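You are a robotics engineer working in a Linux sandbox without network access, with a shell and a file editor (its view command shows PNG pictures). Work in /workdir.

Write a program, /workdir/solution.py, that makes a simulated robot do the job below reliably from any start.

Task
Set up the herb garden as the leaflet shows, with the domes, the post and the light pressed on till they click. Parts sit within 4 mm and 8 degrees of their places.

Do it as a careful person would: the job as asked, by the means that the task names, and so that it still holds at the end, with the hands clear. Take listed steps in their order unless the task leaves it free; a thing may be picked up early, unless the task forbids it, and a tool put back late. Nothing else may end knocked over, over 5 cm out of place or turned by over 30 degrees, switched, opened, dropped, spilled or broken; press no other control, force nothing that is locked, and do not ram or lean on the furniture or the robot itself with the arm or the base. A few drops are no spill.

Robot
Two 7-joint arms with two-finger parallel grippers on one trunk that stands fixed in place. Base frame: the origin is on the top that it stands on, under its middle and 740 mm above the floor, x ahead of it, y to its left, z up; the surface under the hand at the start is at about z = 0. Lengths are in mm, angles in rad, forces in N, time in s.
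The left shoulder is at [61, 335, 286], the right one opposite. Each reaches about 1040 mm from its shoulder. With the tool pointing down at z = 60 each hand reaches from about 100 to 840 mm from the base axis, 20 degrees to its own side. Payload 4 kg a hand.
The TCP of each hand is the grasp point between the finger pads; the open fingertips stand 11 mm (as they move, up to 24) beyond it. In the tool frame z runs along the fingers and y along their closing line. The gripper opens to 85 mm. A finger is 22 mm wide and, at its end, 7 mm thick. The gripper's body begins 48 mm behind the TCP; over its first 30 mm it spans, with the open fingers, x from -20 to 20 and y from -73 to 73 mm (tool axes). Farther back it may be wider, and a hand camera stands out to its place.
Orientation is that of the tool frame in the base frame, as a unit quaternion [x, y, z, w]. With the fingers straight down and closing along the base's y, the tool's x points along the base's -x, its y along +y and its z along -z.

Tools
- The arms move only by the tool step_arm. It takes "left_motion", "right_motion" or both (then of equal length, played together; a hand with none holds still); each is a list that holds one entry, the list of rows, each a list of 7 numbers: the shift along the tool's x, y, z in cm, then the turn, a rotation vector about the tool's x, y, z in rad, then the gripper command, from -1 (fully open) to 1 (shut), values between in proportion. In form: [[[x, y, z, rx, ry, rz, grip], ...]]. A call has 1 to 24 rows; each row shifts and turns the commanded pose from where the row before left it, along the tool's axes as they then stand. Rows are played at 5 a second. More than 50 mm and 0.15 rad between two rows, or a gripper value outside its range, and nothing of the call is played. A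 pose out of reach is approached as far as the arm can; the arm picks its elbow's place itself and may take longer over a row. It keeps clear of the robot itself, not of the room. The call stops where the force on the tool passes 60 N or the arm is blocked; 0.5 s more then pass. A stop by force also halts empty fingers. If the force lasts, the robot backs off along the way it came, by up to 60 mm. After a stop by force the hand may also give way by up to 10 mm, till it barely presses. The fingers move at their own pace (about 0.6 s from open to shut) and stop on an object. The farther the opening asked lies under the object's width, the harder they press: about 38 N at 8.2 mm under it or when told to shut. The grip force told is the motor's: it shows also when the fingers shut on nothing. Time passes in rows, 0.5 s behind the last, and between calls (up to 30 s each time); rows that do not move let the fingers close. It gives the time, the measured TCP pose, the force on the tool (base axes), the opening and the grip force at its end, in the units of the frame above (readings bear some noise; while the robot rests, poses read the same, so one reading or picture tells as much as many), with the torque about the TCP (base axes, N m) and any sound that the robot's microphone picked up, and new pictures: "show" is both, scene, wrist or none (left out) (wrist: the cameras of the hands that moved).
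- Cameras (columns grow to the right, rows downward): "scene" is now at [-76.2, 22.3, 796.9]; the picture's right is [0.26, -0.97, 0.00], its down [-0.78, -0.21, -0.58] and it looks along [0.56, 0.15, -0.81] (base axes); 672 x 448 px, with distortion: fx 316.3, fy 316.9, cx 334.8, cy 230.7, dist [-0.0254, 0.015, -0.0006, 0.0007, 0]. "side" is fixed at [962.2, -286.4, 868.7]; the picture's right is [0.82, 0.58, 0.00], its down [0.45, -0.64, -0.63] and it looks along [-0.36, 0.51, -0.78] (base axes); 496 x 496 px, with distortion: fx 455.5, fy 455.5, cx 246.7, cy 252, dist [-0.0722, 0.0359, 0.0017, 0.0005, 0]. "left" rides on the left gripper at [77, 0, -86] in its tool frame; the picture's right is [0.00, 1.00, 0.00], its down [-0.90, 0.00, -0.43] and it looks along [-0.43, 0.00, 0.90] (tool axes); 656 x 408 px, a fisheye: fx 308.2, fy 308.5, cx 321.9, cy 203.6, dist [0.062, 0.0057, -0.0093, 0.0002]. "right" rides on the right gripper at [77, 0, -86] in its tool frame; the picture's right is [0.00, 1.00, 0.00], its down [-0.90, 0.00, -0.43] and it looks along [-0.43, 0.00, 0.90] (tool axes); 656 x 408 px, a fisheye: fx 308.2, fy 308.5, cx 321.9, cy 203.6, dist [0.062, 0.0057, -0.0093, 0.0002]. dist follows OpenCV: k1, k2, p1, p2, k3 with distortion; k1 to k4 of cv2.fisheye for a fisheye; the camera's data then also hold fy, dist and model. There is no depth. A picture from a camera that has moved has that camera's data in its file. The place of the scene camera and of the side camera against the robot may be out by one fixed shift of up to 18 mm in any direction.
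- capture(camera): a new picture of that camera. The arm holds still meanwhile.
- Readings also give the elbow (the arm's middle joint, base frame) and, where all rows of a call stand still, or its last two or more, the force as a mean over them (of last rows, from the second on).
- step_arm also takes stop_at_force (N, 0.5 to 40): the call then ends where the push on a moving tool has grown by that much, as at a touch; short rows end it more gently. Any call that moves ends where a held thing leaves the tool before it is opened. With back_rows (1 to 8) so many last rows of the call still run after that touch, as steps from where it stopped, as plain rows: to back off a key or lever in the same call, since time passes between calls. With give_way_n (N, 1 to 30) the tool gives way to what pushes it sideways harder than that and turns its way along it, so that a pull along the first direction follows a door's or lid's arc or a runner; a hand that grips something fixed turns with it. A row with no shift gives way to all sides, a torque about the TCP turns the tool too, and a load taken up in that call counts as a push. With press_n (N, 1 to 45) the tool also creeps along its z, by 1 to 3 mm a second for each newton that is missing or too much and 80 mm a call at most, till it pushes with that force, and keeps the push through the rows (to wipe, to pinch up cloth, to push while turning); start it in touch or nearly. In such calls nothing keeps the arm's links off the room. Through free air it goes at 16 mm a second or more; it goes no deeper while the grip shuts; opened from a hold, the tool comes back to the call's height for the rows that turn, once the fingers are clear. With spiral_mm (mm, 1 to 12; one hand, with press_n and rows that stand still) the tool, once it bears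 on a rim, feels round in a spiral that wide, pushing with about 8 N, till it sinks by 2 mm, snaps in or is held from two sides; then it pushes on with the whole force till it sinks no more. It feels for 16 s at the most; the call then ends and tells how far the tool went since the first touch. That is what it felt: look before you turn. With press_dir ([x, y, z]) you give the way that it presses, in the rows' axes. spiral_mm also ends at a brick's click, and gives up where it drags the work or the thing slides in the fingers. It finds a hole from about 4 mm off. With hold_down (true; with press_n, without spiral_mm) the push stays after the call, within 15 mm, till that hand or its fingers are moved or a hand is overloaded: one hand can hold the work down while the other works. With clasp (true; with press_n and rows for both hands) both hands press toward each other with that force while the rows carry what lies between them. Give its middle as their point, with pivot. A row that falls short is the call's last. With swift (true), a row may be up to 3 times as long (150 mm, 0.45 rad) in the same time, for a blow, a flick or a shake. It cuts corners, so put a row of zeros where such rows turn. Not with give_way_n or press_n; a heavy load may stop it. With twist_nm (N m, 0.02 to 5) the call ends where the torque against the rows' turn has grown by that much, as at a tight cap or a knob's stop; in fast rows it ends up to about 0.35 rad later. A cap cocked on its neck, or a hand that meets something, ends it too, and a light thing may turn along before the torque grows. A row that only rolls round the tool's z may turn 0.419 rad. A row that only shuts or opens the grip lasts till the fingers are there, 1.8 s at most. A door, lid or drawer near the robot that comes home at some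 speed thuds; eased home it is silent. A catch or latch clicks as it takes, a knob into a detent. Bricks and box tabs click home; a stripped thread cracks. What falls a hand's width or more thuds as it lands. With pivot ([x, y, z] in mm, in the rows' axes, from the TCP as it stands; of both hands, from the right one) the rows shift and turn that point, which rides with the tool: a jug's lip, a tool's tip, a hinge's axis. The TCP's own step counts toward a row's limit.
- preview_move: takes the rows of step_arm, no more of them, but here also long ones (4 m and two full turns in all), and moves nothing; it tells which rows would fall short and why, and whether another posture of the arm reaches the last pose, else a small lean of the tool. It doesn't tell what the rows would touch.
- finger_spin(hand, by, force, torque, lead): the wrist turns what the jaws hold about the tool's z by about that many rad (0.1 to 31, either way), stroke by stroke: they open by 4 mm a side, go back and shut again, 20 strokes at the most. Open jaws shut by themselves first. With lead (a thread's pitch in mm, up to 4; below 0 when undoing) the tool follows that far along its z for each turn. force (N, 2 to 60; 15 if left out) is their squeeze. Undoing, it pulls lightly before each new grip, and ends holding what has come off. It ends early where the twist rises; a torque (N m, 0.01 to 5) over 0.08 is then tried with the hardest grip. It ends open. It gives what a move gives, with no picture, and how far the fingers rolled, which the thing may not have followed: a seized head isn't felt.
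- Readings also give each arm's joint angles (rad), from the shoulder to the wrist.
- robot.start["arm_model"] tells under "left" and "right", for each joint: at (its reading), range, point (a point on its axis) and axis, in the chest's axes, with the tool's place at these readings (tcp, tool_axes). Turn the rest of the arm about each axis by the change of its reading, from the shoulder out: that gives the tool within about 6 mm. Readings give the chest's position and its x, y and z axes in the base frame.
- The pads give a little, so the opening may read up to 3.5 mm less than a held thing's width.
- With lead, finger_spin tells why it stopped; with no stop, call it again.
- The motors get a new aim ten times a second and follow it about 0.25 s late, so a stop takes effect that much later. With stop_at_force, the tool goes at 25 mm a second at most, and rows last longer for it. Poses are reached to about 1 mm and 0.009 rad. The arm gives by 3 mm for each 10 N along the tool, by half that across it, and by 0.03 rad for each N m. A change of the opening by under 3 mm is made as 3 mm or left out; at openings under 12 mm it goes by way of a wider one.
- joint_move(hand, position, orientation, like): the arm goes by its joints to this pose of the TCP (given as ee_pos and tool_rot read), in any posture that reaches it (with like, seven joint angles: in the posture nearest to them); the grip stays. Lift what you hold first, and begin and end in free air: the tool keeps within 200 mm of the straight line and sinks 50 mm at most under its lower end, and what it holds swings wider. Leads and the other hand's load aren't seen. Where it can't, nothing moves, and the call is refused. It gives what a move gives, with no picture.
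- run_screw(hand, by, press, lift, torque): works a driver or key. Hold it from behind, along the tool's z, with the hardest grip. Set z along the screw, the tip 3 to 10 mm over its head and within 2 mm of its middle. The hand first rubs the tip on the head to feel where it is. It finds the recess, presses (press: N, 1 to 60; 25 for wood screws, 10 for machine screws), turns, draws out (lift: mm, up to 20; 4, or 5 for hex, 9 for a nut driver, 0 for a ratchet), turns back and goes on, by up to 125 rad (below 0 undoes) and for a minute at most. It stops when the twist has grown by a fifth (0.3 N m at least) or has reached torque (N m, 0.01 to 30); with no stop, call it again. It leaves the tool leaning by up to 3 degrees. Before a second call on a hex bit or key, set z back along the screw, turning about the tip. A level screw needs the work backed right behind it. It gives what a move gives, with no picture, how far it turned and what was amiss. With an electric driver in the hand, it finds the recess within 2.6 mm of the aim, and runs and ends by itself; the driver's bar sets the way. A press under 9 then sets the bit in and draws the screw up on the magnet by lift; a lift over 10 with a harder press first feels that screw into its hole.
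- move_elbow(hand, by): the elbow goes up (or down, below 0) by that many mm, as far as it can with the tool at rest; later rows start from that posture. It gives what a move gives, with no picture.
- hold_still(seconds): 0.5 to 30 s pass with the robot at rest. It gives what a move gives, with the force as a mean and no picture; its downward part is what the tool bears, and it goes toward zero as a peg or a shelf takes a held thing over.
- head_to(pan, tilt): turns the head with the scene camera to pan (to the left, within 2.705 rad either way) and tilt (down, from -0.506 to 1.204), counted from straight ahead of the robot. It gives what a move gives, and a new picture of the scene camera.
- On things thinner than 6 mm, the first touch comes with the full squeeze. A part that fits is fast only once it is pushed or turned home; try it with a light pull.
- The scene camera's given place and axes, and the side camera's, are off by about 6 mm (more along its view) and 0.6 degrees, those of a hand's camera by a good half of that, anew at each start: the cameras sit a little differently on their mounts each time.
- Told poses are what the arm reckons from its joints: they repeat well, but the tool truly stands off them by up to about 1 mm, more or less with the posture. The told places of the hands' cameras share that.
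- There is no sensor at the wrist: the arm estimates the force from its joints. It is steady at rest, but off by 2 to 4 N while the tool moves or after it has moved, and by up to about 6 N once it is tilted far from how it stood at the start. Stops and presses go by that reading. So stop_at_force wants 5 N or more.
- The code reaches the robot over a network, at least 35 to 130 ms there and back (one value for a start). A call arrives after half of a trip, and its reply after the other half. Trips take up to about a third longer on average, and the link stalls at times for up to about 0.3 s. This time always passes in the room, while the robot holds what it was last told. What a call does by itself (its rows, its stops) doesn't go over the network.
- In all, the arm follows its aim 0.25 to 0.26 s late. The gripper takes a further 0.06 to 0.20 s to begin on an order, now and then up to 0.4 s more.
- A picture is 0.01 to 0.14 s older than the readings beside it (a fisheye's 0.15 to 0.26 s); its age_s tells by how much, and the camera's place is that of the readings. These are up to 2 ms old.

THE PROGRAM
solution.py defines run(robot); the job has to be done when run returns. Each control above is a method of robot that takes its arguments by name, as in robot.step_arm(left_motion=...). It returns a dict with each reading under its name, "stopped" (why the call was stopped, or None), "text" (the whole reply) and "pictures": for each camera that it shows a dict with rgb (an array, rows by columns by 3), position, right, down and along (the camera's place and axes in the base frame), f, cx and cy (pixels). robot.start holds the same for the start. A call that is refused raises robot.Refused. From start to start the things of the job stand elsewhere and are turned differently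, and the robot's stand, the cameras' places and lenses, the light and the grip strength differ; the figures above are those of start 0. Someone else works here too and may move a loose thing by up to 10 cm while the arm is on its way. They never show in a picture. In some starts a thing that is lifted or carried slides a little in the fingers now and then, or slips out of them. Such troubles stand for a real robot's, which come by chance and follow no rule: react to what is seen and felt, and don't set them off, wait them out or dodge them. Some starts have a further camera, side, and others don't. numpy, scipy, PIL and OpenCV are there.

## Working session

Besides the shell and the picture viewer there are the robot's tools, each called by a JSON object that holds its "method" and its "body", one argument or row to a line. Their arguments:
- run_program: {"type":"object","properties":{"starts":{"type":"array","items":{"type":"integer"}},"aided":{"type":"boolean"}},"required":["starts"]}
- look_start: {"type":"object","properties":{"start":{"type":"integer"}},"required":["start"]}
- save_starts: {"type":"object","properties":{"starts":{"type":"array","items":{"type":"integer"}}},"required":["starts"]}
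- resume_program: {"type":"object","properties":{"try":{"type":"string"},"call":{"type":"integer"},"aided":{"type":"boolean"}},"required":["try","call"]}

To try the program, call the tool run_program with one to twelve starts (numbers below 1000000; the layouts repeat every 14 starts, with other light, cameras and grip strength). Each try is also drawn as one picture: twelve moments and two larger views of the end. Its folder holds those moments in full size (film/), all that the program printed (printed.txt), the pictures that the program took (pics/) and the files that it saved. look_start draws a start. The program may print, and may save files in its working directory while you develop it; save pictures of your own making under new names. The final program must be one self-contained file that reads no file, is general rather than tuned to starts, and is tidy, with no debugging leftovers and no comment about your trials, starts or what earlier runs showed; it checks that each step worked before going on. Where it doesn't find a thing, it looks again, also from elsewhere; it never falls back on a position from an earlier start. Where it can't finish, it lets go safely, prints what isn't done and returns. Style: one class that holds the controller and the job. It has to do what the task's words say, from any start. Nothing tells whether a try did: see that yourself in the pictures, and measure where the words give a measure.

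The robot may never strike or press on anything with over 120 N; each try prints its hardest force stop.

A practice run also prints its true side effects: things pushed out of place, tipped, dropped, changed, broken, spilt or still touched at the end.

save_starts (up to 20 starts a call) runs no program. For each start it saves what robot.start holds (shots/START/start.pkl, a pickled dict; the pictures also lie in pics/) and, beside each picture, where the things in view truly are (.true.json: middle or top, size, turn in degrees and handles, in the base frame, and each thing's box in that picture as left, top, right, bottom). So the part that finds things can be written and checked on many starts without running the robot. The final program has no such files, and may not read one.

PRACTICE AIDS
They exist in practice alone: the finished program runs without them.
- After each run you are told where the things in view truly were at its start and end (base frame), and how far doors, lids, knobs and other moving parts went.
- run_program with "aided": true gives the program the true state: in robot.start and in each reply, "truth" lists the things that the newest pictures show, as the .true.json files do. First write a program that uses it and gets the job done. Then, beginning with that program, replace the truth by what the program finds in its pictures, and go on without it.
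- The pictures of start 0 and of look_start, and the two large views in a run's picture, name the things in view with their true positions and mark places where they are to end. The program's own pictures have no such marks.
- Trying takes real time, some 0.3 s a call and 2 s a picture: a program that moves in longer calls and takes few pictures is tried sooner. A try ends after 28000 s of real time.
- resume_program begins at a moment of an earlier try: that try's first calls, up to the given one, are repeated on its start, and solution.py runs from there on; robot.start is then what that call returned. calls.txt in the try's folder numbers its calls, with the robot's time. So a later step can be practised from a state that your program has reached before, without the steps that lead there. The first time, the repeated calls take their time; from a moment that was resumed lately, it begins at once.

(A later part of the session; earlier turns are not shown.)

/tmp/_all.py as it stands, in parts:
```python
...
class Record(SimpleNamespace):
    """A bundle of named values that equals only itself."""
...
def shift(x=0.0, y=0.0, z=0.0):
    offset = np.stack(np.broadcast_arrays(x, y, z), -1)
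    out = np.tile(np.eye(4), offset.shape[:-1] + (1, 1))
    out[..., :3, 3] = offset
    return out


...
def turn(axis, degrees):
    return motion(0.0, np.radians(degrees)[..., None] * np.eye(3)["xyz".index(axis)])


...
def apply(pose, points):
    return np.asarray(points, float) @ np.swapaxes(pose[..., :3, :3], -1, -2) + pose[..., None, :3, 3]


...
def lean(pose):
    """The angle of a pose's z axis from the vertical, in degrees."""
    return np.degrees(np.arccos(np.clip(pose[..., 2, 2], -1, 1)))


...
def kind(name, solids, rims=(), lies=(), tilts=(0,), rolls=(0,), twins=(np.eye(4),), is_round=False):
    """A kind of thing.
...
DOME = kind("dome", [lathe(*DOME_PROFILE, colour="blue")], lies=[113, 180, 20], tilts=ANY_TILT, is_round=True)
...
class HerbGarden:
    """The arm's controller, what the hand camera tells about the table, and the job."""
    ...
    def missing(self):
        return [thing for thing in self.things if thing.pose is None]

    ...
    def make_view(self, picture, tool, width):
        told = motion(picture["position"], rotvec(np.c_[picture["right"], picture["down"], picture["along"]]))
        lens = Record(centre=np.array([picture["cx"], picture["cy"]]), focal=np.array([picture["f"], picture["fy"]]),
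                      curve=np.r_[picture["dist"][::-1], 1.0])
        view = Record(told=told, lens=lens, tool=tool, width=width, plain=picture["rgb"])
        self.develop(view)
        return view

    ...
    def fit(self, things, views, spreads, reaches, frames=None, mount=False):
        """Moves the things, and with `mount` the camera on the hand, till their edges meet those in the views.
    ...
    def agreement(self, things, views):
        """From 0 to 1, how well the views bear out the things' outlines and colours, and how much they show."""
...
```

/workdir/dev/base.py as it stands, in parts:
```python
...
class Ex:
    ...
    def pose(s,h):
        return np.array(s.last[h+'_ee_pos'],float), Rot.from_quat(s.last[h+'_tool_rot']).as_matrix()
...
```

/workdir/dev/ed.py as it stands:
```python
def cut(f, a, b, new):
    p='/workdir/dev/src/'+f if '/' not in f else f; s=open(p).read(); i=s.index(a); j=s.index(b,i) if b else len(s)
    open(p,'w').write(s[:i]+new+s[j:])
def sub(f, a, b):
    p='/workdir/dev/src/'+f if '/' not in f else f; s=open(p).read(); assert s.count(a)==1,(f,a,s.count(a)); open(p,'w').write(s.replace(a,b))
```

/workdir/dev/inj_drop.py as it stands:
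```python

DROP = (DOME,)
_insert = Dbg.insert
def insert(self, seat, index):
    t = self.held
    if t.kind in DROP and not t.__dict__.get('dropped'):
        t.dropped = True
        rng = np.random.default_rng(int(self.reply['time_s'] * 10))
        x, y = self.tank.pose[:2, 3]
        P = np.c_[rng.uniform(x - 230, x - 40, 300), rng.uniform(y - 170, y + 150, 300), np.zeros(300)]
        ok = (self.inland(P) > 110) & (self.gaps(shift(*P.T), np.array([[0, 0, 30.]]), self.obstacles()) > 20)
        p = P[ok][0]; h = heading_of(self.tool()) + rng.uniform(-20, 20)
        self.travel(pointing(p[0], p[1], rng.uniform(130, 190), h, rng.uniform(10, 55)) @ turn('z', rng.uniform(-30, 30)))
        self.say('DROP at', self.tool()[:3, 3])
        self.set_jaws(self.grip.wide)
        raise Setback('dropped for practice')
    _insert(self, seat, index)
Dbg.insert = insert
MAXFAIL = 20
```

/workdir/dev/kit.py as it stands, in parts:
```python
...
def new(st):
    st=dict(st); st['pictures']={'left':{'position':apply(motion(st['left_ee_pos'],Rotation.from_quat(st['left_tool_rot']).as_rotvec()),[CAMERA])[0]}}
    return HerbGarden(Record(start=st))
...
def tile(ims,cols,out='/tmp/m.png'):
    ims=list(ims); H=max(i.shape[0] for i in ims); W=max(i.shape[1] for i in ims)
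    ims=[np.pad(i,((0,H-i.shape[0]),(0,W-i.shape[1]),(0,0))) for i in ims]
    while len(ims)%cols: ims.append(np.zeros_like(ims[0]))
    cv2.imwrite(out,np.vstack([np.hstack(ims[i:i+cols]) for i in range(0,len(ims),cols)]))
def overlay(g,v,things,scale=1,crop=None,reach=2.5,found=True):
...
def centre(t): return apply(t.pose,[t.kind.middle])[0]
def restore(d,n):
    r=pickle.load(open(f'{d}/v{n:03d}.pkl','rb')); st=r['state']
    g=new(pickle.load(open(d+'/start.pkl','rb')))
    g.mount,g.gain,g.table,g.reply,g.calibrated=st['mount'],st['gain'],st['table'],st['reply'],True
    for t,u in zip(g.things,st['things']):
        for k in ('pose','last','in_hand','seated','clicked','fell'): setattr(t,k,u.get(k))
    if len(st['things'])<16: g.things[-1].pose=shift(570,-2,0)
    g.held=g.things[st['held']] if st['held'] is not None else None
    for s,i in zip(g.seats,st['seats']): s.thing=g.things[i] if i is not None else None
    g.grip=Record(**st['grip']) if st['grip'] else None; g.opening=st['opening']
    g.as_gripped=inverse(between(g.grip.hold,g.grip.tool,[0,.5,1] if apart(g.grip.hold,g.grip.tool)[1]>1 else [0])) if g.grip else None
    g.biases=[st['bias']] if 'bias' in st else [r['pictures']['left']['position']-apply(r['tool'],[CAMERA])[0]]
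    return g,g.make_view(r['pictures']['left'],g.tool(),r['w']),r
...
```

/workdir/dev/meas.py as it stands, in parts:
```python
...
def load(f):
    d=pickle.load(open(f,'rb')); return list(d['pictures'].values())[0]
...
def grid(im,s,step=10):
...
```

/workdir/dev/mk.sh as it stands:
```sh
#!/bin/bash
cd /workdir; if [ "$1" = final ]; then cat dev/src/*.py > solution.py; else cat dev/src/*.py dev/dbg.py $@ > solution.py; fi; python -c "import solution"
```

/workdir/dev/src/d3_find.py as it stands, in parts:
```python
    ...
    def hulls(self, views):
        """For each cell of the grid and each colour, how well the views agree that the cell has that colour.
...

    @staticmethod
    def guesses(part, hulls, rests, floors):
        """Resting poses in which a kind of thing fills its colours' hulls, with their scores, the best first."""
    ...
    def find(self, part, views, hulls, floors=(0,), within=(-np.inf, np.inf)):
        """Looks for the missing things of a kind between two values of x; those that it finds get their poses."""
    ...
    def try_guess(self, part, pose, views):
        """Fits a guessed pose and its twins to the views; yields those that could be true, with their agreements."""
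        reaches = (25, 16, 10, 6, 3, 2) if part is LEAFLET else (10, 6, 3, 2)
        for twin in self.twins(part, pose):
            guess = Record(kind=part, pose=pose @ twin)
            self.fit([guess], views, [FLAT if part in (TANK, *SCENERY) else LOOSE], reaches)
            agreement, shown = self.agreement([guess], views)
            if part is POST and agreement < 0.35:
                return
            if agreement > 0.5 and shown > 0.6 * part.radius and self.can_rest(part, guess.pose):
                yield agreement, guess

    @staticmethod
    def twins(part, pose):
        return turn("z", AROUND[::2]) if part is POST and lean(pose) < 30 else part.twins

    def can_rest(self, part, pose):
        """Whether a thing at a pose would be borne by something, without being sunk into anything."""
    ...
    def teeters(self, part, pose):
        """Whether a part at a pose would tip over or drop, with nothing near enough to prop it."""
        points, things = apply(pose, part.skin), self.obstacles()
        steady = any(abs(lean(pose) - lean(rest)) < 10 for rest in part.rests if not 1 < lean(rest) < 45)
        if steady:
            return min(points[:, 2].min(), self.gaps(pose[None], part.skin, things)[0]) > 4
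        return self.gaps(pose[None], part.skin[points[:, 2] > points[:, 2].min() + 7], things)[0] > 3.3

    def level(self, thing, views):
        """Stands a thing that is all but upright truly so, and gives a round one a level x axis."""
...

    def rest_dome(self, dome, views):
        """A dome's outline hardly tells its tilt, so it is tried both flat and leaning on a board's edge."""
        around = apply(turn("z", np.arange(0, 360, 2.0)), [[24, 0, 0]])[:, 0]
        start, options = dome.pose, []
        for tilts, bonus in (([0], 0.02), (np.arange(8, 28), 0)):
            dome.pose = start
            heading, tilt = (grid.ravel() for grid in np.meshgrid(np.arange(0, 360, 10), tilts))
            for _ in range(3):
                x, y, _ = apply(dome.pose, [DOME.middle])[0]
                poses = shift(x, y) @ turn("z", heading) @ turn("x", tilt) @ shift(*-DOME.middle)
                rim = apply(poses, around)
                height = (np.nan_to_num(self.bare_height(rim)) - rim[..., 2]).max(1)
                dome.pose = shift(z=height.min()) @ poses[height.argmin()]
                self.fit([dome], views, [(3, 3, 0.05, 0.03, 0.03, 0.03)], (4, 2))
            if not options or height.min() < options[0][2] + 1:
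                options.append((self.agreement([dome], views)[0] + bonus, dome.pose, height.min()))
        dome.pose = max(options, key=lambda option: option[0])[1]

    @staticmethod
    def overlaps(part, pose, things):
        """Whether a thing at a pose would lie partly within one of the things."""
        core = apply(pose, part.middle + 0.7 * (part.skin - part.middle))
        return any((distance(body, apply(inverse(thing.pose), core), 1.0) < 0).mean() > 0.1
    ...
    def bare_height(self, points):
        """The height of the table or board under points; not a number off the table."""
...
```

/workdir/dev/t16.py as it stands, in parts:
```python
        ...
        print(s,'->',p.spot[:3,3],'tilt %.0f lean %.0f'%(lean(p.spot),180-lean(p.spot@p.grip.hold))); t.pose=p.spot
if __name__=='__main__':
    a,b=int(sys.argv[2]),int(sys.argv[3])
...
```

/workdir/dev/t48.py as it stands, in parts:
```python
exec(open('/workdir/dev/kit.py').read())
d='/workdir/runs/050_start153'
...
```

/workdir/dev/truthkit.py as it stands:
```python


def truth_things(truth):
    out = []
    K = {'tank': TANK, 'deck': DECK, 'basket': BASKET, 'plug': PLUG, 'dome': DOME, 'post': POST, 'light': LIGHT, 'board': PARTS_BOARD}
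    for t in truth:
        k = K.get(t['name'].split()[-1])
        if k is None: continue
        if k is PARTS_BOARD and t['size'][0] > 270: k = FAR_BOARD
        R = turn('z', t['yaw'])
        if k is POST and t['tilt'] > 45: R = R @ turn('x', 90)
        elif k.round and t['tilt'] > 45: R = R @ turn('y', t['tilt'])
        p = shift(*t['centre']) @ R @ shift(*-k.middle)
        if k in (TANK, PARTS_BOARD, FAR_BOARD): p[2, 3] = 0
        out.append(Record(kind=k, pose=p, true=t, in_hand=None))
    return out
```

```bash
cd /workdir; for s in 153 147 148 150 151 152; do echo "=== $s"; awk '/DROP at/{p=1} p' runs/051_start$s/log.txt | grep -E "DROP|find_missing|FETCH dome|SETDOWN|Setback|INSERT dome|NUDGE|ROOM|PUT BACK" | cut -c1-175; done
```

```text
=== 153
 442.4 DROP at [373.   74.2 156.2]
Setback: dropped for practice
 473.5 find_missing 4 views up to v75 True ['dome at [378.7  32.8  20.2] tilt 15.0 yaw 20.0 | err [0.3 0.8 0.2] true tilt 15 yaw 1']
 473.5 FETCH dome at [153.4 355.9  20.6] tilt 16.0 yaw -180.0 | err [-1.   0.9 -0.4] true tilt 16 yaw 160 grip at [-4.  -4.  26.4] lean 43 head 36 w 48.0
 523.9 DROP at [427.7 121.3 139.4]
Setback: dropped for practice
 552.0 find_missing 4 views up to v82 True ['dome at [374.1  87.1  23.8] tilt 176.0 yaw -28.8 | err [-0.3  0.1 -1.2] true tilt 180 yaw 104']
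 552.0 FETCH dome at [378.7  32.8  20.2] tilt 15.0 yaw 20.0 | err [1.3 4.8 0.2] true tilt 15 yaw 1 grip at [-0.   0.  24.3] lean 15 head 64 w 48.0
Setback: the dome has shifted
 591.3 FETCH dome at [377.3  27.2  20.2] tilt 15.0 yaw 20.1 | err [-0.1 -0.8  0.2] true tilt 15 yaw 1 grip at [ 2.7  2.7 25.5] lean 11 head -114 w 48.0
 619.6 INSERT dome 7 lean 10 head -105
 650.0 FETCH dome at [219.6 158.   24.5] tilt 0.0 yaw 160.0 | err [-0.8  0.  -0.5] true tilt 0 yaw -50 grip at [-1.8  0.5 26.3] lean 20 head -35 w 48.0
Setback: a pose is out of reach
 681.8 INSERT dome 9 lean 20 head 60
 710.1 FETCH dome at [374.1  87.1  23.8] tilt 176.0 yaw -28.8 | err [-0.3  0.1 -1.2] true tilt 180 yaw 104 grip at [-3.7  6.4 -2.8] lean 27 head 32 w 48.0
 737.4 SETDOWN [495.1 334.   27.7] -41
 781.1 find_missing 4 views up to v107 True ['dome at [489.4 324.8  20.6] tilt 110.7 yaw -51.0 | err [ 0.  -0.2 -0.4] true tilt 113 yaw 118']
 781.1 FETCH dome at [489.4 324.8  20.6] tilt 110.7 yaw -51.0 | err [ 0.  -0.2 -0.4] true tilt 113 yaw 118 grip at [ 3.7 13.8 13.8] lean 39 head -146 w 48.0
 802.7 SETDOWN [448.9 257.3   8.2] -5
 844.1 find_missing 4 views up to v115 True ['dome at [449.  253.4  14.5] tilt 0.0 yaw 160.0 | err [-0.4  0.4 -0.5] true tilt 0 yaw -160']
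 844.1 FETCH dome at [449.  253.4  14.5] tilt 0.0 yaw 160.0 | err [-0.4  0.4 -0.5] true tilt 0 yaw -160 grip at [ 0.  -0.  24.3] lean 0 head -5 w 48.0
 859.1 INSERT dome 8 lean 0 head -105
 913.4 SETDOWN [448.3 134.3   0. ] -28
Setback: stopped in row 4 (left hand): the held thing left the tool; the commanded pose is now the measured one
 985.5 find_missing 4 views up to v135 True ['post at [452.3 134.4  99.5] tilt 0.0 yaw -27.6 | err [-0.1  0.4 -0.5] true tilt 0 yaw -26']
=== 147
 537.0 DROP at [521.2  99.4 164.2]
Setback: dropped for practice
 567.0 find_missing 4 views up to v83 True ['dome at [514.4  94.5  20.3] tilt 112.1 yaw -14.5 | err [ 0.8  0.2 -0.7] true tilt 113 yaw 11']
 567.0 FETCH dome at [143.4  58.2  20.2] tilt 15.0 yaw -40.0 | err [-0.1  0.   0.2] true tilt 15 yaw 104 grip at [ 0.   0.  24.3] lean 15 head -99 w 48.0
 618.4 DROP at [434.6 270.3 156.9]
Setback: dropped for practice
 645.7 find_missing 4 views up to v90 True ['dome at [468.  203.7  13.4] tilt 177.8 yaw -156.9 | err [ 0.4  0.5 -1.6] true tilt 180 yaw 19']
 645.7 FETCH dome at [233.5 176.2  24.5] tilt 0.0 yaw 160.0 | err [-0.1  1.  -0.5] true tilt 0 yaw -77 grip at [-1.8  0.5 26.3] lean 20 head -35 w 48.0
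 691.3 DROP at [395.  230.2 168.5]
Setback: dropped for practice
 718.2 find_missing 4 views up to v97 True ['dome at [420.4 196.9  23. ] tilt 24.0 yaw 80.0 | err [-0.2  0.6  1. ] true tilt 21 yaw -80']
 718.2 FETCH dome at [420.4 196.9  23. ] tilt 24.0 yaw 80.0 | err [-0.2  0.6  1. ] true tilt 21 yaw -80 grip at [-0.  -0.  24.3] lean 24 head -158 w 48.0
 765.1 INSERT dome 7 lean 0 head -82
 794.9 FETCH dome at [468.  203.7  13.4] tilt 177.8 yaw -156.9 | err [-3.6  0.5 -1.6] true tilt 180 yaw 20 grip at [ 6.4 -3.7 -2.8] lean 31 head -128 w 48.0
Setback: the dome has shifted
 824.3 FETCH dome at [472.5 206.   13.4] tilt 177.8 yaw -157.0 | err [ 1.   2.8 -1.6] true tilt 180 yaw 20 grip at [ 7.2 -1.9 -2.8] lean 31 head 37 w 48.0
 855.9 SETDOWN [373.9 280.5  37.7] -4
 900.2 find_missing 4 views up to v114 True ['dome at [384.3 289.8  31.4] tilt 111.8 yaw 142.2 | err [0.7 0.6 0.4] true tilt 113 yaw 172']
 900.2 FETCH dome at [384.3 289.8  31.4] tilt 111.8 yaw 142.2 | err [0.7 0.6 0.4] true tilt 113 yaw 172 grip at [ 0.  13.7 20.9] lean 52 head 52 w 48.0
 919.7 INSERT dome 9 lean 60 head -82
 959.8 FETCH dome at [514.4  94.5  20.3] tilt 112.1 yaw -14.5 | err [ 0.8  0.2 -0.7] true tilt 113 yaw 11 grip at [-3.8 14.3 10. ] lean 26 head -105 w 48.0
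 980.1 SETDOWN [922.9 163.3  37.7] -69
1032.0 find_missing 4 views up to v130 True ['dome at [910.9 159.8  31.1] tilt 112.4 yaw -68.9 | err [ 1.4 -0.4  0.1] true tilt 113 yaw -42']
1032.0 FETCH dome at [910.9 159.8  31.1] tilt 112.4 yaw -68.9 | err [ 1.4 -0.4  0.1] true tilt 113 yaw -42 grip at [ 3.1 11.7 23.2] lean 64 head 2 w 48.0
1052.4 INSERT dome 8 lean 51 head -157
1159.8 SETDOWN [515.3  94.1   0. ] -13
=== 148
 406.1 DROP at [337.4 153.4 171.7]
Setback: dropped for practice
 437.6 find_missing 4 views up to v71 True ['dome at [369.3 127.   24.5] tilt 0.0 yaw 160.0 | err [ 0.2 -0.8 -0.5] true tilt 0 yaw -138']
 437.6 FETCH dome at [369.3 127.   24.5] tilt 0.0 yaw 160.0 | err [ 0.2 -0.8 -0.5] true tilt 0 yaw -138 grip at [-0.  -0.  24.3] lean 0 head -35 w 48.0
Setback: moved: dome
 500.4 find_missing 4 views up to v76 True ['dome at [349.9 150.5  24.5] tilt 0.0 yaw 160.0 | err [-0.2 -0.2 -0.5] true tilt 0 yaw -139']
 500.4 FETCH dome at [228.5 200.6  24.5] tilt 0.0 yaw 160.0 | err [ 0.4 -0.1 -0.5] true tilt 0 yaw -180 grip at [-5.5  1.5 26.4] lean 30 head -35 w 48.0
 524.7 DROP at [448.5 174.  184.4]
Setback: dropped for practice
 553.4 find_missing 4 views up to v83 True ['dome at [340.6 148.3  24.5] tilt 0.0 yaw 160.0 | err [ 0.5 -0.5 -0.5] true tilt 0 yaw -132', 'dome at [422.5 139.4  21. ] tilt 112
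 553.4 FETCH dome at [247.5 327.7  24.5] tilt 0.0 yaw 160.0 | err [ 0.5 -0.1 -0.5] true tilt 0 yaw 20 grip at [-5.5 -1.5 26.4] lean 30 head -5 w 48.0
Setback: a pose is out of reach
 602.5 INSERT dome 8 lean 31 head -83
 633.4 FETCH dome at [340.6 148.3  24.5] tilt 0.0 yaw 160.0 | err [ 0.5 -0.5 -0.5] true tilt 0 yaw -132 grip at [-3.3 -1.9 25.5] lean 10 head 10 w 48.0
 650.7 INSERT dome 9 lean 10 head -83
 679.8 MAKE ROOM dome at [422.5 139.4  21. ] tilt 112.6 yaw -166.4 | err [ 0.4 -0.4 -0. ] true tilt 113 yaw 13
 679.8 NUDGE dome at [422.5 139.4  21. ] tilt 112.6 yaw -166.4 | err [ 0.4 -0.4 -0. ] true tilt 113 yaw 13
 716.0 find_missing 4 views up to v104 True ['dome at [452.3 134.9  20.7] tilt 112.4 yaw -154.2 | err [ 1.2  0.2 -0.3] true tilt 113 yaw 26']
 716.0 MAKE ROOM dome at [452.3 134.9  20.7] tilt 112.4 yaw -154.2 | err [ 1.2  0.2 -0.3] true tilt 113 yaw 26
 716.0 NUDGE dome at [452.3 134.9  20.7] tilt 112.4 yaw -154.2 | err [ 1.2  0.2 -0.3] true tilt 113 yaw 26
 783.6 find_missing 4 views up to v109 True ['dome at [453.6  51.1  20.8] tilt 111.2 yaw -139.7 | err [ 0.5  0.3 -0.2] true tilt 113 yaw 39']
 783.6 FETCH dome at [453.6  51.1  20.8] tilt 111.2 yaw -139.7 | err [ 0.5  0.3 -0.2] true tilt 113 yaw 39 grip at [ 3.8 14.3 10. ] lean 26 head -50 w 48.0
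 828.2 SETDOWN [684.4 220.8  27.7] 150
 876.1 find_missing 4 views up to v117 True ['dome at [694.  230.4  20.7] tilt 112.3 yaw 160.0 | err [-0.1 -0.4 -0.3] true tilt 113 yaw -31']
 876.1 FETCH dome at [694.  230.4  20.7] tilt 112.3 yaw 160.0 | err [-0.1 -0.4 -0.3] true tilt 113 yaw -31 grip at [ 3.5 13.2 20.9] lean 54 head -122 w 48.0
 896.7 INSERT dome 7 lean 59 head 82
 952.2 SETDOWN [643.6 292.8   0. ] 21
=== 150
 411.8 DROP at [476.2  72.  147.4]
Setback: dropped for practice
 444.3 find_missing 4 views up to v71 True ['dome at [437.2  75.8  14.1] tilt 175.5 yaw 2.2 | err [ 0.5 -1.1 -0.9] true tilt 180 yaw -179']
 444.3 FETCH dome at [211.7 199.6  24.5] tilt 0.0 yaw 160.0 | err [ 0.1 -0.3 -0.5] true tilt 0 yaw 178 grip at [-5.5  1.5 26.4] lean 30 head -35 w 48.0
 492.3 DROP at [402.  193.2 142.9]
Setback: dropped for practice
 519.9 find_missing 4 views up to v78 True ['dome at [410.6 209.8  24.5] tilt 0.0 yaw 160.0 | err [-1.  -1.1  9.5] true tilt 180 yaw 149']
 519.9 FETCH dome at [208.4 109.5  24.5] tilt 0.0 yaw 160.0 | err [-0.2 -0.4 -0.5] true tilt 0 yaw 178 grip at [-1.6  0.9 26.3] lean 20 head -50 w 48.0
Setback: a pose is out of reach
 569.2 INSERT dome 9 lean 20 head -90
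 600.8 FETCH dome at [410.6 209.8  24.5] tilt 0.0 yaw 160.0 | err [-1.  -1.1  9.5] true tilt 180 yaw 149 grip at [ 0.  -0.  24.3] lean 0 head -5 w 48.0
 628.5 INSERT dome 8 lean 0 head -90
Setback: the dome doesn't go in
 679.5 INSERT dome 7 lean 1 head -90
Setback: the arm doesn't get to its pose
 696.8 INSERT dome 7 lean 3 head 90
 741.6 find_missing 4 views up to v101 True ['dome at [541.1 320.5 115.9] tilt 178.1 yaw 12.4 | err [ 0.5 -1.4 -1.1] true tilt 180 yaw -115']
 741.6 FETCH dome at [541.1 320.5 115.9] tilt 178.1 yaw 12.4 | err [ 0.5 -1.4 -1.1] true tilt 180 yaw -115 grip at [ 0.  10.5 -0.5] lean 43 head -78 w 48.0
 788.0 SETDOWN [293.4 -11.6  27.7] 160
 835.8 find_missing 4 views up to v109 True ['dome at [301.6   1.   20.9] tilt 112.2 yaw 168.3 | err [ 1.  -0.9 -0.1] true tilt 113 yaw 1']
 835.8 FETCH dome at [301.6   1.   20.9] tilt 112.2 yaw 168.3 | err [ 1.  -0.9 -0.1] true tilt 113 yaw 1 grip at [-3.8 14.4 18.4] lean 45 head -95 w 48.0
 864.7 INSERT dome 7 lean 71 head 104
 900.2 FETCH dome at [437.2  75.8  14.1] tilt 175.5 yaw 2.2 | err [ 0.5 -1.1 -0.9] true tilt 180 yaw -179 grip at [-7.4  7.4 -0.5] lean 42 head -130 w 48.0
 921.8 SETDOWN [446.6  70.9  27.7] -20
 961.0 find_missing 4 views up to v125 True ['dome at [434.1  63.   20.4] tilt 112.8 yaw -54.3 | err [ 0.5 -0.9 -0.6] true tilt 113 yaw 153']
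 961.0 FETCH dome at [434.1  63.   20.4] tilt 112.8 yaw -54.3 | err [ 0.5 -0.9 -0.6] true tilt 113 yaw 153 grip at [ 0.  14.3 13.8] lean 38 head -144 w 48.0
 982.1 SETDOWN [401.3  96.4   8.2] 138
1026.3 find_missing 4 views up to v133 True ['dome at [401.7  93.6  20.4] tilt 15.0 yaw 90.0 | err [ 0.1 -0.3  0.3] true tilt 15 yaw -94']
1026.3 FETCH dome at [401.7  93.6  20.4] tilt 15.0 yaw 90.0 | err [ 0.1 -0.3  0.3] true tilt 15 yaw -94 grip at [ 0.  -0.  24.3] lean 15 head -31 w 48.0
1043.7 INSERT dome 8 lean 0 head 90
1094.2 SETDOWN [614.2  53.8   0. ] -17
=== 151
 472.0 DROP at [566.9   5.7 183.5]
Setback: dropped for practice
 505.3 find_missing 4 views up to v75 True ['dome at [490.7  28.9  14.5] tilt 0.0 yaw 160.0 | err [ 0.5 -1.5 -0.5] true tilt 0 yaw -110']
 505.3 FETCH dome at [230.4 281.9  24.5] tilt 0.0 yaw 160.0 | err [ 0.2 -0.6 -0.5] true tilt 0 yaw -179 grip at [-5.7 -0.  26.4] lean 30 head -20 w 48.0
 554.9 DROP at [527.9  90.8 136. ]
Setback: dropped for practice
 590.7 find_missing 4 views up to v82 True ['dome at [511.8 133.3  14.5] tilt 0.0 yaw 160.0 | err [-1.3 -2.2 -0.5] true tilt 180 yaw -120']
 590.7 FETCH dome at [234.4 101.9  24.5] tilt 0.0 yaw 160.0 | err [-0.8 -0.5 -0.5] true tilt 0 yaw -179 grip at [-3.3  1.9 25.5] lean 10 head -50 w 48.0
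 641.4 DROP at [415.6 239.2 144.4]
Setback: dropped for practice
 675.6 find_missing 4 views up to v89 True ['dome at [513.5 135.4  15. ] tilt 175.4 yaw -176.0 | err [ 0.3 -0.1 -0.1] true tilt 180 yaw -120', 'dome at [365.7 363.2  22.7] til
 675.6 FETCH dome at [365.7 363.2  22.7] tilt 114.6 yaw 25.8 | err [ 0.5 -0.2  1.6] true tilt 113 yaw -34 grip at [ 0.  14.9 18.4] lean 45 head -64 w 48.0
 721.0 INSERT dome 7 lean 70 head -78
 763.2 FETCH dome at [490.7  28.9  14.5] tilt 0.0 yaw 160.0 | err [ 0.5 -1.5 -0.5] true tilt 0 yaw -110 grip at [ 0.  -0.  24.3] lean 0 head 55 w 48.0
 790.2 INSERT dome 9 lean 1 head -93
 828.1 FETCH dome at [513.5 135.4  15. ] tilt 175.4 yaw -176.0 | err [ 0.3 -0.1 -0.1] true tilt 180 yaw -120 grip at [ 6.4 -3.7 -2.8] lean 33 head 32 w 48.0
 850.7 SETDOWN [480.4 269.4  27.7] 55
 900.8 find_missing 4 views up to v113 True ['dome at [481.2 283.4  21. ] tilt 113.2 yaw -178.7 | err [ 0.1 -0.1 -0.1] true tilt 113 yaw 155']
 900.8 FETCH dome at [481.2 283.4  21. ] tilt 113.2 yaw -178.7 | err [ 0.1 -0.1 -0.1] true tilt 113 yaw 155 grip at [-3.1 11.7 23.2] lean 65 head -69 w 48.0
 919.0 INSERT dome 8 lean 50 head -168
 980.2 SETDOWN [483.  102.3   0. ] -10
=== 152
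 407.6 DROP at [353.4 235.9 172.3]
Setback: dropped for practice
 439.2 find_missing 4 views up to v71 True ['dome at [375.6 193.   24.5] tilt 0.0 yaw 160.0 | err [ 0.1 -0.6 -0.5] true tilt 0 yaw -143']
 439.2 FETCH dome at [228.9 112.3  24.5] tilt 0.0 yaw 160.0 | err [-0.6 -0.3 -0.5] true tilt 0 yaw 180 grip at [-3.3  1.9 25.5] lean 10 head -50 w 48.0
 487.5 DROP at [462.5 287.5 162.6]
Setback: dropped for practice
 520.1 find_missing 4 views up to v78 False ['lost']
 605.4 find_missing 16 views up to v90 False ['lost']
 667.0 find_missing 22 views up to v96 False ['lost']
 730.7 find_missing 28 views up to v102 False ['lost']
 797.5 find_missing 34 views up to v108 False ['lost']
 865.1 find_missing 40 views up to v114 False ['lost']
```

```bash
cd /workdir; cat > dev/t49.py <<'E'
exec(open('/workdir/dev/kit.py').read())
import re as _re, functools
def case(d,n,k=4):
    g=restore(d,n)[0]
    def V(n):
        r=pickle.load(open(f'{d}/v{n:03d}.pkl','rb')); return g.make_view(r['pictures']['left'],r['tool'],r['w']),r['truth']
    vs=[V(i) for i in range(n-k+1,n+1)]
    return g,[v for v,_ in vs],[t for _,T in vs for t in T if 'dome' in t['name']]
if __name__=='__main__':
  tg=HerbGarden.try_guess
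  def try_guess(self,part,pose,views):
    r=list(tg(self,part,pose,views))
    for a,q in r:
        p=q.pose; te=self.teeters(part,p); self.level(q,views); b=self.agreement([q],views)[0]; l=lean(q.pose); c=centre(q); q.pose=p
        print('  %3.0f -> %.2f %s %s %3.0f | levelled %.2f %s %3.0f'%(lean(pose),a,te,centre(q),lean(p),b,c,l))
    return r
  HerbGarden.try_guess=try_guess
  for d,n in (('150',78),('151',82)):
    g,W,T=case('/workdir/runs/051_start'+d,n)
    t=[t for t in g.missing()][0]; print(d,[x.kind.name for x in g.missing()],t.fell)
    g.find(DOME,W,g.hulls(W),(0,10,82)); print('=>',centre(t),lean(t.pose),g.agreement([t],W))
    globals()['im'+d]=[overlay(g,v,[t],250,[t]) for v in W]
  tile(im150+im151,4)
E
python dev/t49.py
```

```text
150 ['dome'] True
   20 -> 0.88 True [410.73 208.15  25.67]  22 | levelled 0.78 [410.63 209.81  24.5 ]   0
  180 -> 0.85 False [411.94 211.08  14.57] 178 | levelled 0.85 [411.94 211.08  14.57] 178
    0 -> 0.87 False [411.59 210.28  27.08]   2 | levelled 0.78 [410.63 209.81  24.5 ]   0
   20 -> 0.84 False [411.74 212.52  26.79]  19 | levelled 0.79 [410.58 209.96  24.5 ]   0
  113 -> 0.66 False [409.4  206.66  20.12] 115 | levelled 0.66 [409.4  206.66  20.12] 115
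  113 -> 0.66 False [407.   209.33  20.05] 114 | levelled 0.66 [407.   209.33  20.05] 114
  113 -> 0.61 False [412.4  212.88  21.69] 119 | levelled 0.61 [412.4  212.88  21.69] 119
  113 -> 0.66 False [412.67 206.73  21.07] 115 | levelled 0.65 [412.67 206.73  21.07] 115
  113 -> 0.65 False [408.96 212.74  20.26] 113 | levelled 0.65 [408.96 212.74  20.26] 113
  113 -> 0.58 False [412.94 212.71  21.  ] 114 | levelled 0.58 [412.94 212.71  21.  ] 114
  113 -> 0.59 False [413.79 208.8   21.26] 112 | levelled 0.58 [413.79 208.8   21.26] 112
  140 -> 0.72 False [410.27 207.62  18.51] 141 | levelled 0.72 [410.27 207.62  18.51] 141
  160 -> 0.81 False [410.85 210.37  14.25] 165 | levelled 0.81 [410.85 210.37  14.25] 165
   20 -> 0.88 True [410.73 208.15  25.67]  22 | levelled 0.78 [410.63 209.81  24.5 ]   0
  140 -> 0.72 True [407.98 211.29  18.09] 141 | levelled 0.72 [407.98 211.29  18.09] 141
  180 -> 0.85 False [411.94 211.08  14.57] 178 | levelled 0.85 [411.94 211.08  14.57] 178
    0 -> 0.87 False [411.59 210.28  27.08]   2 | levelled 0.78 [410.63 209.81  24.5 ]   0
  140 -> 0.73 False [412.39 208.11  18.85] 146 | levelled 0.73 [412.39 208.11  18.85] 146
  160 -> 0.83 True [412.29 209.06  14.36] 164 | levelled 0.83 [412.29 209.06  14.36] 164
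   20 -> 0.84 False [411.74 212.52  26.79]  19 | levelled 0.79 [410.58 209.96  24.5 ]   0
   40 -> 0.83 False [409.9  208.12  26.36]  39 | levelled 0.78 [410.65 209.77  24.5 ]   0
  160 -> 0.82 True [412.36 211.95  15.4 ] 170 | levelled 0.81 [412.36 211.95  15.4 ] 170
   40 -> 0.85 False [407.93 210.63  25.99]  39 | levelled 0.79 [410.56 210.02  24.5 ]   0
  140 -> 0.68 True [415.59 209.81  18.57] 140 | levelled 0.68 [415.59 209.81  18.57] 140
  120 -> 0.68 False [408.88 207.33  19.71] 121 | levelled 0.68 [408.88 207.33  19.71] 121
   40 -> 0.80 False [413.07 207.51  26.75]  40 | levelled 0.39 [414.84 204.83  14.5 ]   0
  140 -> 0.71 True [412.   214.05  16.86] 143 | levelled 0.71 [412.   214.05  16.86] 143
   40 -> 0.81 True [415.13 210.3   25.79]  36 | levelled 0.32 [416.51 210.74  14.5 ]   0
   40 -> 0.81 False [411.73 214.9   26.67]  39 | levelled 0.79 [410.49 210.14  24.5 ]   0
  120 -> 0.69 False [411.69 206.35  19.48] 122 | levelled 0.69 [411.69 206.35  19.48] 122
  140 -> 0.68 False [412.7  212.93  17.78] 145 | levelled 0.68 [412.7  212.93  17.78] 145
  120 -> 0.69 True [407.4  210.36  19.35] 125 | levelled 0.69 [407.4  210.36  19.35] 125
  120 -> 0.61 False [412.34 212.84  22.  ] 122 | levelled 0.61 [412.34 212.84  22.  ] 122
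  120 -> 0.68 False [408.46 213.43  19.4 ] 126 | levelled 0.68 [408.46 213.43  19.4 ] 126
   80 -> 0.65 False [411.98 205.28  23.54]  82 | levelled 0.66 [411.98 205.28  23.54]  82
  120 -> 0.62 False [414.81 208.4   20.51] 121 | levelled 0.62 [414.81 208.4   20.51] 121
   60 -> 0.73 False [411.91 205.92  26.21]  55 | levelled 0.73 [411.91 205.92  26.21]  55
  120 -> 0.63 False [414.73 211.68  20.56] 118 | levelled 0.62 [414.73 211.68  20.56] 118
=> [410.63 209.81  24.5 ] 1.6266572668182135e-05 (np.float64(0.7783785643983332), np.float64(73.88978506175067))
151 ['dome'] True
  113 -> 0.54 False [516.93 134.13  22.23] 114 | levelled 0.54 [516.93 134.13  22.23] 114
   20 -> 0.77 False [511.83 133.58  26.97]  22 | levelled 0.26 [511.81 133.26  14.5 ]   0
  113 -> 0.58 False [516.82 136.39  22.19] 113 | levelled 0.58 [516.82 136.39  22.19] 113
  113 -> 0.57 False [510.89 131.24  21.43] 111 | levelled 0.57 [510.89 131.24  21.43] 111
  113 -> 0.58 False [509.22 133.71  21.37] 113 | levelled 0.58 [509.22 133.71  21.37] 113
    0 -> 0.75 False [513.29 134.85  27.75]   1 | levelled 0.28 [513.13 135.24  14.5 ]   0
   20 -> 0.74 False [515.25 133.9   26.75]  20 | levelled 0.30 [517.02 134.65  14.5 ]   0
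  113 -> 0.59 False [514.67 130.63  21.38] 111 | levelled 0.59 [514.67 130.63  21.38] 111
  113 -> 0.56 False [509.91 136.71  21.17] 114 | levelled 0.57 [509.91 136.71  21.17] 114
  113 -> 0.59 False [514.25 138.32  22.06] 114 | levelled 0.59 [514.25 138.32  22.06] 114
  180 -> 0.75 False [513.41 135.09  14.45] 176 | levelled 0.75 [513.41 135.09  14.45] 176
   20 -> 0.71 True [513.28 136.28  26.63]  19 | levelled 0.29 [513.47 137.53  14.5 ]   0
  140 -> 0.62 True [515.95 135.08  19.73] 146 | levelled 0.62 [515.95 135.08  19.73] 146
  120 -> 0.57 False [516.95 134.22  21.5 ] 120 | levelled 0.58 [516.95 134.22  21.5 ] 120
   40 -> 0.74 True [510.96 132.48  26.89]  39 | levelled 0.29 [510.3  131.71  14.5 ]   0
  160 -> 0.71 True [514.89 135.41  16.47] 161 | levelled 0.71 [514.89 135.41  16.47] 161
  100 -> 0.62 True [517.6  134.68  23.41]  97 | levelled 0.61 [517.6  134.68  23.41]  97
  140 -> 0.59 True [510.75 132.95  19.49] 145 | levelled 0.60 [510.75 132.95  19.49] 145
   20 -> 0.77 False [511.83 133.58  26.97]  22 | levelled 0.26 [511.81 133.26  14.5 ]   0
  160 -> 0.66 False [512.32 136.6   16.63] 164 | levelled 0.66 [512.32 136.6   16.63] 164
   80 -> 0.58 True [509.72 134.62  24.55]  79 | levelled 0.58 [509.72 134.62  24.55]  79
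  140 -> 0.61 False [515.78 138.46  17.75] 143 | levelled 0.61 [515.78 138.46  17.75] 143
  120 -> 0.59 False [513.32 130.48  20.48] 120 | levelled 0.58 [513.32 130.48  20.48] 120
  120 -> 0.55 False [516.71 136.1   21.8 ] 121 | levelled 0.55 [516.71 136.1   21.8 ] 121
   80 -> 0.65 True [508.78 133.51  24.08]  78 | levelled 0.65 [508.78 133.51  24.08]  78
   80 -> 0.54 True [516.7  135.81  25.69]  81 | levelled 0.54 [516.7  135.81  25.69]  81
    0 -> 0.75 False [513.29 134.85  27.75]   1 | levelled 0.28 [513.13 135.24  14.5 ]   0
   80 -> 0.57 True [517.87 134.04  24.63]  81 | levelled 0.57 [517.87 134.04  24.63]  81
   20 -> 0.74 False [515.25 133.9   26.75]  20 | levelled 0.30 [517.02 134.65  14.5 ]   0
  140 -> 0.61 True [514.3 132.   18.8] 142 | levelled 0.62 [514.3 132.   18.8] 142
  120 -> 0.59 False [516.26 131.83  20.4 ] 121 | levelled 0.59 [516.26 131.83  20.4 ] 121
  100 -> 0.56 True [516.05 136.26  24.06]  99 | levelled 0.56 [516.05 136.26  24.06]  99
  140 -> 0.64 False [509.49 135.49  18.74] 139 | levelled 0.63 [509.49 135.49  18.74] 139
   40 -> 0.74 False [515.27 132.65  26.99]  40 | levelled 0.30 [516.63 134.29  14.5 ]   0
   60 -> 0.72 False [514.43 131.13  26.13]  56 | levelled 0.72 [514.43 131.13  26.13]  56
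  100 -> 0.54 True [511.19 134.47  23.43]  98 | levelled 0.54 [511.19 134.47  23.43]  98
   60 -> 0.59 False [518.07 135.    25.8 ]  59 | levelled 0.60 [518.07 135.    25.8 ]  59
  120 -> 0.59 False [510.24 131.63  20.22] 122 | levelled 0.58 [510.24 131.63  20.22] 122
  160 -> 0.72 False [513.16 134.01  16.11] 164 | levelled 0.71 [513.16 134.01  16.11] 164
=> [511.85 133.27  14.5 ] 6.776618231767655e-06 (np.float64(0.26470674355993246), np.float64(63.33143582331418))
```

View /tmp/m.png

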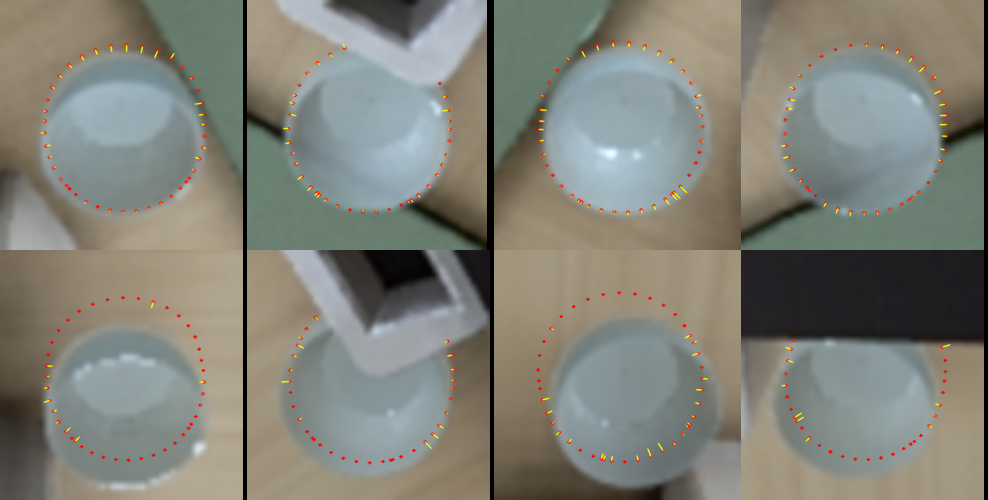

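```bash
cd /workdir; python - <<'E'
exec(open('dev/ed.py').read())
sub('d3_find.py','''            if agreement > 0.5 and shown > 0.6 * part.radius and self.can_rest(part, guess.pose):
                yield agreement, guess
''','''            if agreement > 0.5 and shown > 0.6 * part.radius and self.can_rest(part, guess.pose):
                if part is DOME:  # one that lies upside down looks like an upright one in the air
                    self.level(guess, views)
                    agreement = max(self.agreement([guess], views)[0], agreement - 0.15)
                yield agreement, guess
''')
cut('d3_find.py','''            if not options or height.min()''','''        dome.pose = max(options''','''            overhangs = self.bare_height(apply(dome.pose, around / 6)).max() < dome.pose[2, 3] - 8 - len(options) * 99
            if not options or height.min() < options[0][2] + 1:
                options.append((self.agreement([dome], views)[0] + bonus, dome.pose, height.min()))
''')
E
python - <<'E'
exec(open('/workdir/dev/ed.py').read())
cut('d3_find.py','''    def rest_dome(self''','''    @staticmethod
    def overlaps''','''    def rest_dome(self, dome, views):
        """A dome's outline hardly tells its tilt, so it is tried both flat and leaning on a board's edge."""
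        around = apply(turn("z", np.arange(0, 360, 2.0)), [[24, 0, 0]])[:, 0]

        def rest(start, tilts):
            dome.pose = start
            heading, tilt = (grid.ravel() for grid in np.meshgrid(np.arange(0, 360, 10), tilts))
            for _ in range(3):
                x, y, _ = apply(dome.pose, [DOME.middle])[0]
                poses = shift(x, y) @ turn("z", heading) @ turn("x", tilt) @ shift(*-DOME.middle)
                rim = apply(poses, around)
                height = (np.nan_to_num(self.bare_height(rim)) - rim[..., 2]).max(1)
                dome.pose = shift(z=height.min()) @ poses[height.argmin()]
                self.fit([dome], views, [(3, 3, 0.05, 0.03, 0.03, 0.03)], (4, 2))
            return Record(pose=dome.pose, height=height.min(), agreement=self.agreement([dome], views)[0])

        flat, leaning = map(rest, [dome.pose] * 2, ([0], np.arange(8, 28)))
        overhangs = self.bare_height(apply(flat.pose, around / 6)).max() < flat.pose[2, 3] - 5
        leans = overhangs or leaning.height < flat.height + 1 and leaning.agreement > flat.agreement + 0.02
        dome.pose = (leaning if leans else flat).pose

''')
E
cat > dev/t50.py <<'E'
import sys
__name__='x'
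exec(open('/workdir/dev/t49.py').read())
for d in sys.argv[1:]:
    for n in _re.findall(r'find_missing 4 views up to v(\d+) True \[.dome',open(d+'/log.txt').read()):
        g,W,T=case(d,int(n)); M=[t for t in g.missing() if t.kind is DOME]; t0=time.time()
        g.find(DOME,W,g.hulls(W),(0,10,82))
        for t in M:
            if t.pose is None: print(d,n,'LOST'); continue
            u=min(T,key=lambda u:np.linalg.norm(centre(t)-u['centre']))
            print(d[-3:],n,'%.0f vs %d'%(lean(t.pose),u['tilt']),centre(t)-u['centre'],'%.2f'%g.agreement([t],W)[0],'%.0fs'%(time.time()-t0),flush=True)
E
(python dev/t50.py runs/051_start{150,151,152} > /tmp/a.txt & python dev/t50.py runs/051_start{153,147,148} > /tmp/b.txt; wait; cat /tmp/a.txt /tmp/b.txt)
```

```text
150 71 175 vs 180 [ 1.25 -0.29 -0.82] 0.81 46s
150 78 176 vs 180 [1.1  1.42 0.01] 0.84 46s
150 101 178 vs 180 [ 1.11 -0.59 -1.18] 0.82 47s
150 109 112 vs 113 [ 1.69 -0.03 -0.19] 0.81 4s
150 125 113 vs 113 [ 1.11  0.01 -0.86] 0.85 5s
150 133 15 vs 15 [0.73 0.57 0.35] 0.86 5s
151 75 0 vs 0 [ 1.69 -1.09 -0.5 ] 0.81 43s
151 82 174 vs 180 [ 1.45  0.33 -0.63] 0.75 42s
151 89 115 vs 113 [1.48 0.14 1.68] 0.78 45s
151 113 113 vs 113 [ 1.26  0.37 -0.06] 0.76 4s
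152 71 0 vs 0 [ 0.65  0.   -0.5 ] 0.96 46s
153 75 15 vs 15 [0.72 0.8  0.22] 0.83 47s
153 82 177 vs 180 [ 0.19  0.25 -1.02] 0.80 47s
153 107 111 vs 113 [ 0.39 -0.19 -0.45] 0.74 4s
153 115 0 vs 0 [ 0.02  0.42 -0.5 ] 0.69 4s
147 83 112 vs 113 [-0.6  -0.51 -0.72] 0.88 43s
147 90 177 vs 180 [-0.86 -0.56 -1.41] 0.74 43s
147 97 21 vs 21 [-1.54 -0.34  0.93] 0.88 44s
147 114 112 vs 113 [-0.75 -0.21  0.42] 0.89 4s
147 130 112 vs 113 [-0.06 -1.16  0.09] 0.89 4s
148 71 0 vs 0 [-0.71 -2.05 -0.5 ] 0.96 48s
148 76 0 vs 0 [-1.15 -1.48 -0.5 ] 0.97 6s
148 83 113 vs 113 [-0.48 -1.61  0.01] 0.85 44s
148 104 112 vs 113 [ 0.26 -1.08 -0.3 ] 0.80 45s
148 109 111 vs 113 [-0.4 -0.9 -0.2] 0.84 45s
148 117 112 vs 113 [-0.94 -1.66 -0.4 ] 0.79 4s
```

```bash
cd /workdir; sed 's/^DROP = .*/DROP = (BASKET, PLUG)/; s/self.inland(P) > 110/self.inland(P) > 150/; s/rng.uniform(130, 190)/rng.uniform(130, 170)/' dev/inj_drop.py > dev/inj_drop2.py; sed -i 's/if t.kind in DROP and not t.__dict__.get(.dropped.):/if t.kind in DROP and not any(u.__dict__.get("dropped") for u in self.of_kind(t.kind)[::-1] if u is t) and sum(bool(u.__dict__.get("dropped")) for u in self.of_kind(t.kind)) < 2:/' dev/inj_drop2.py; dev/mk.sh dev/inj_drop2.py
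```

```text
(no output)
```

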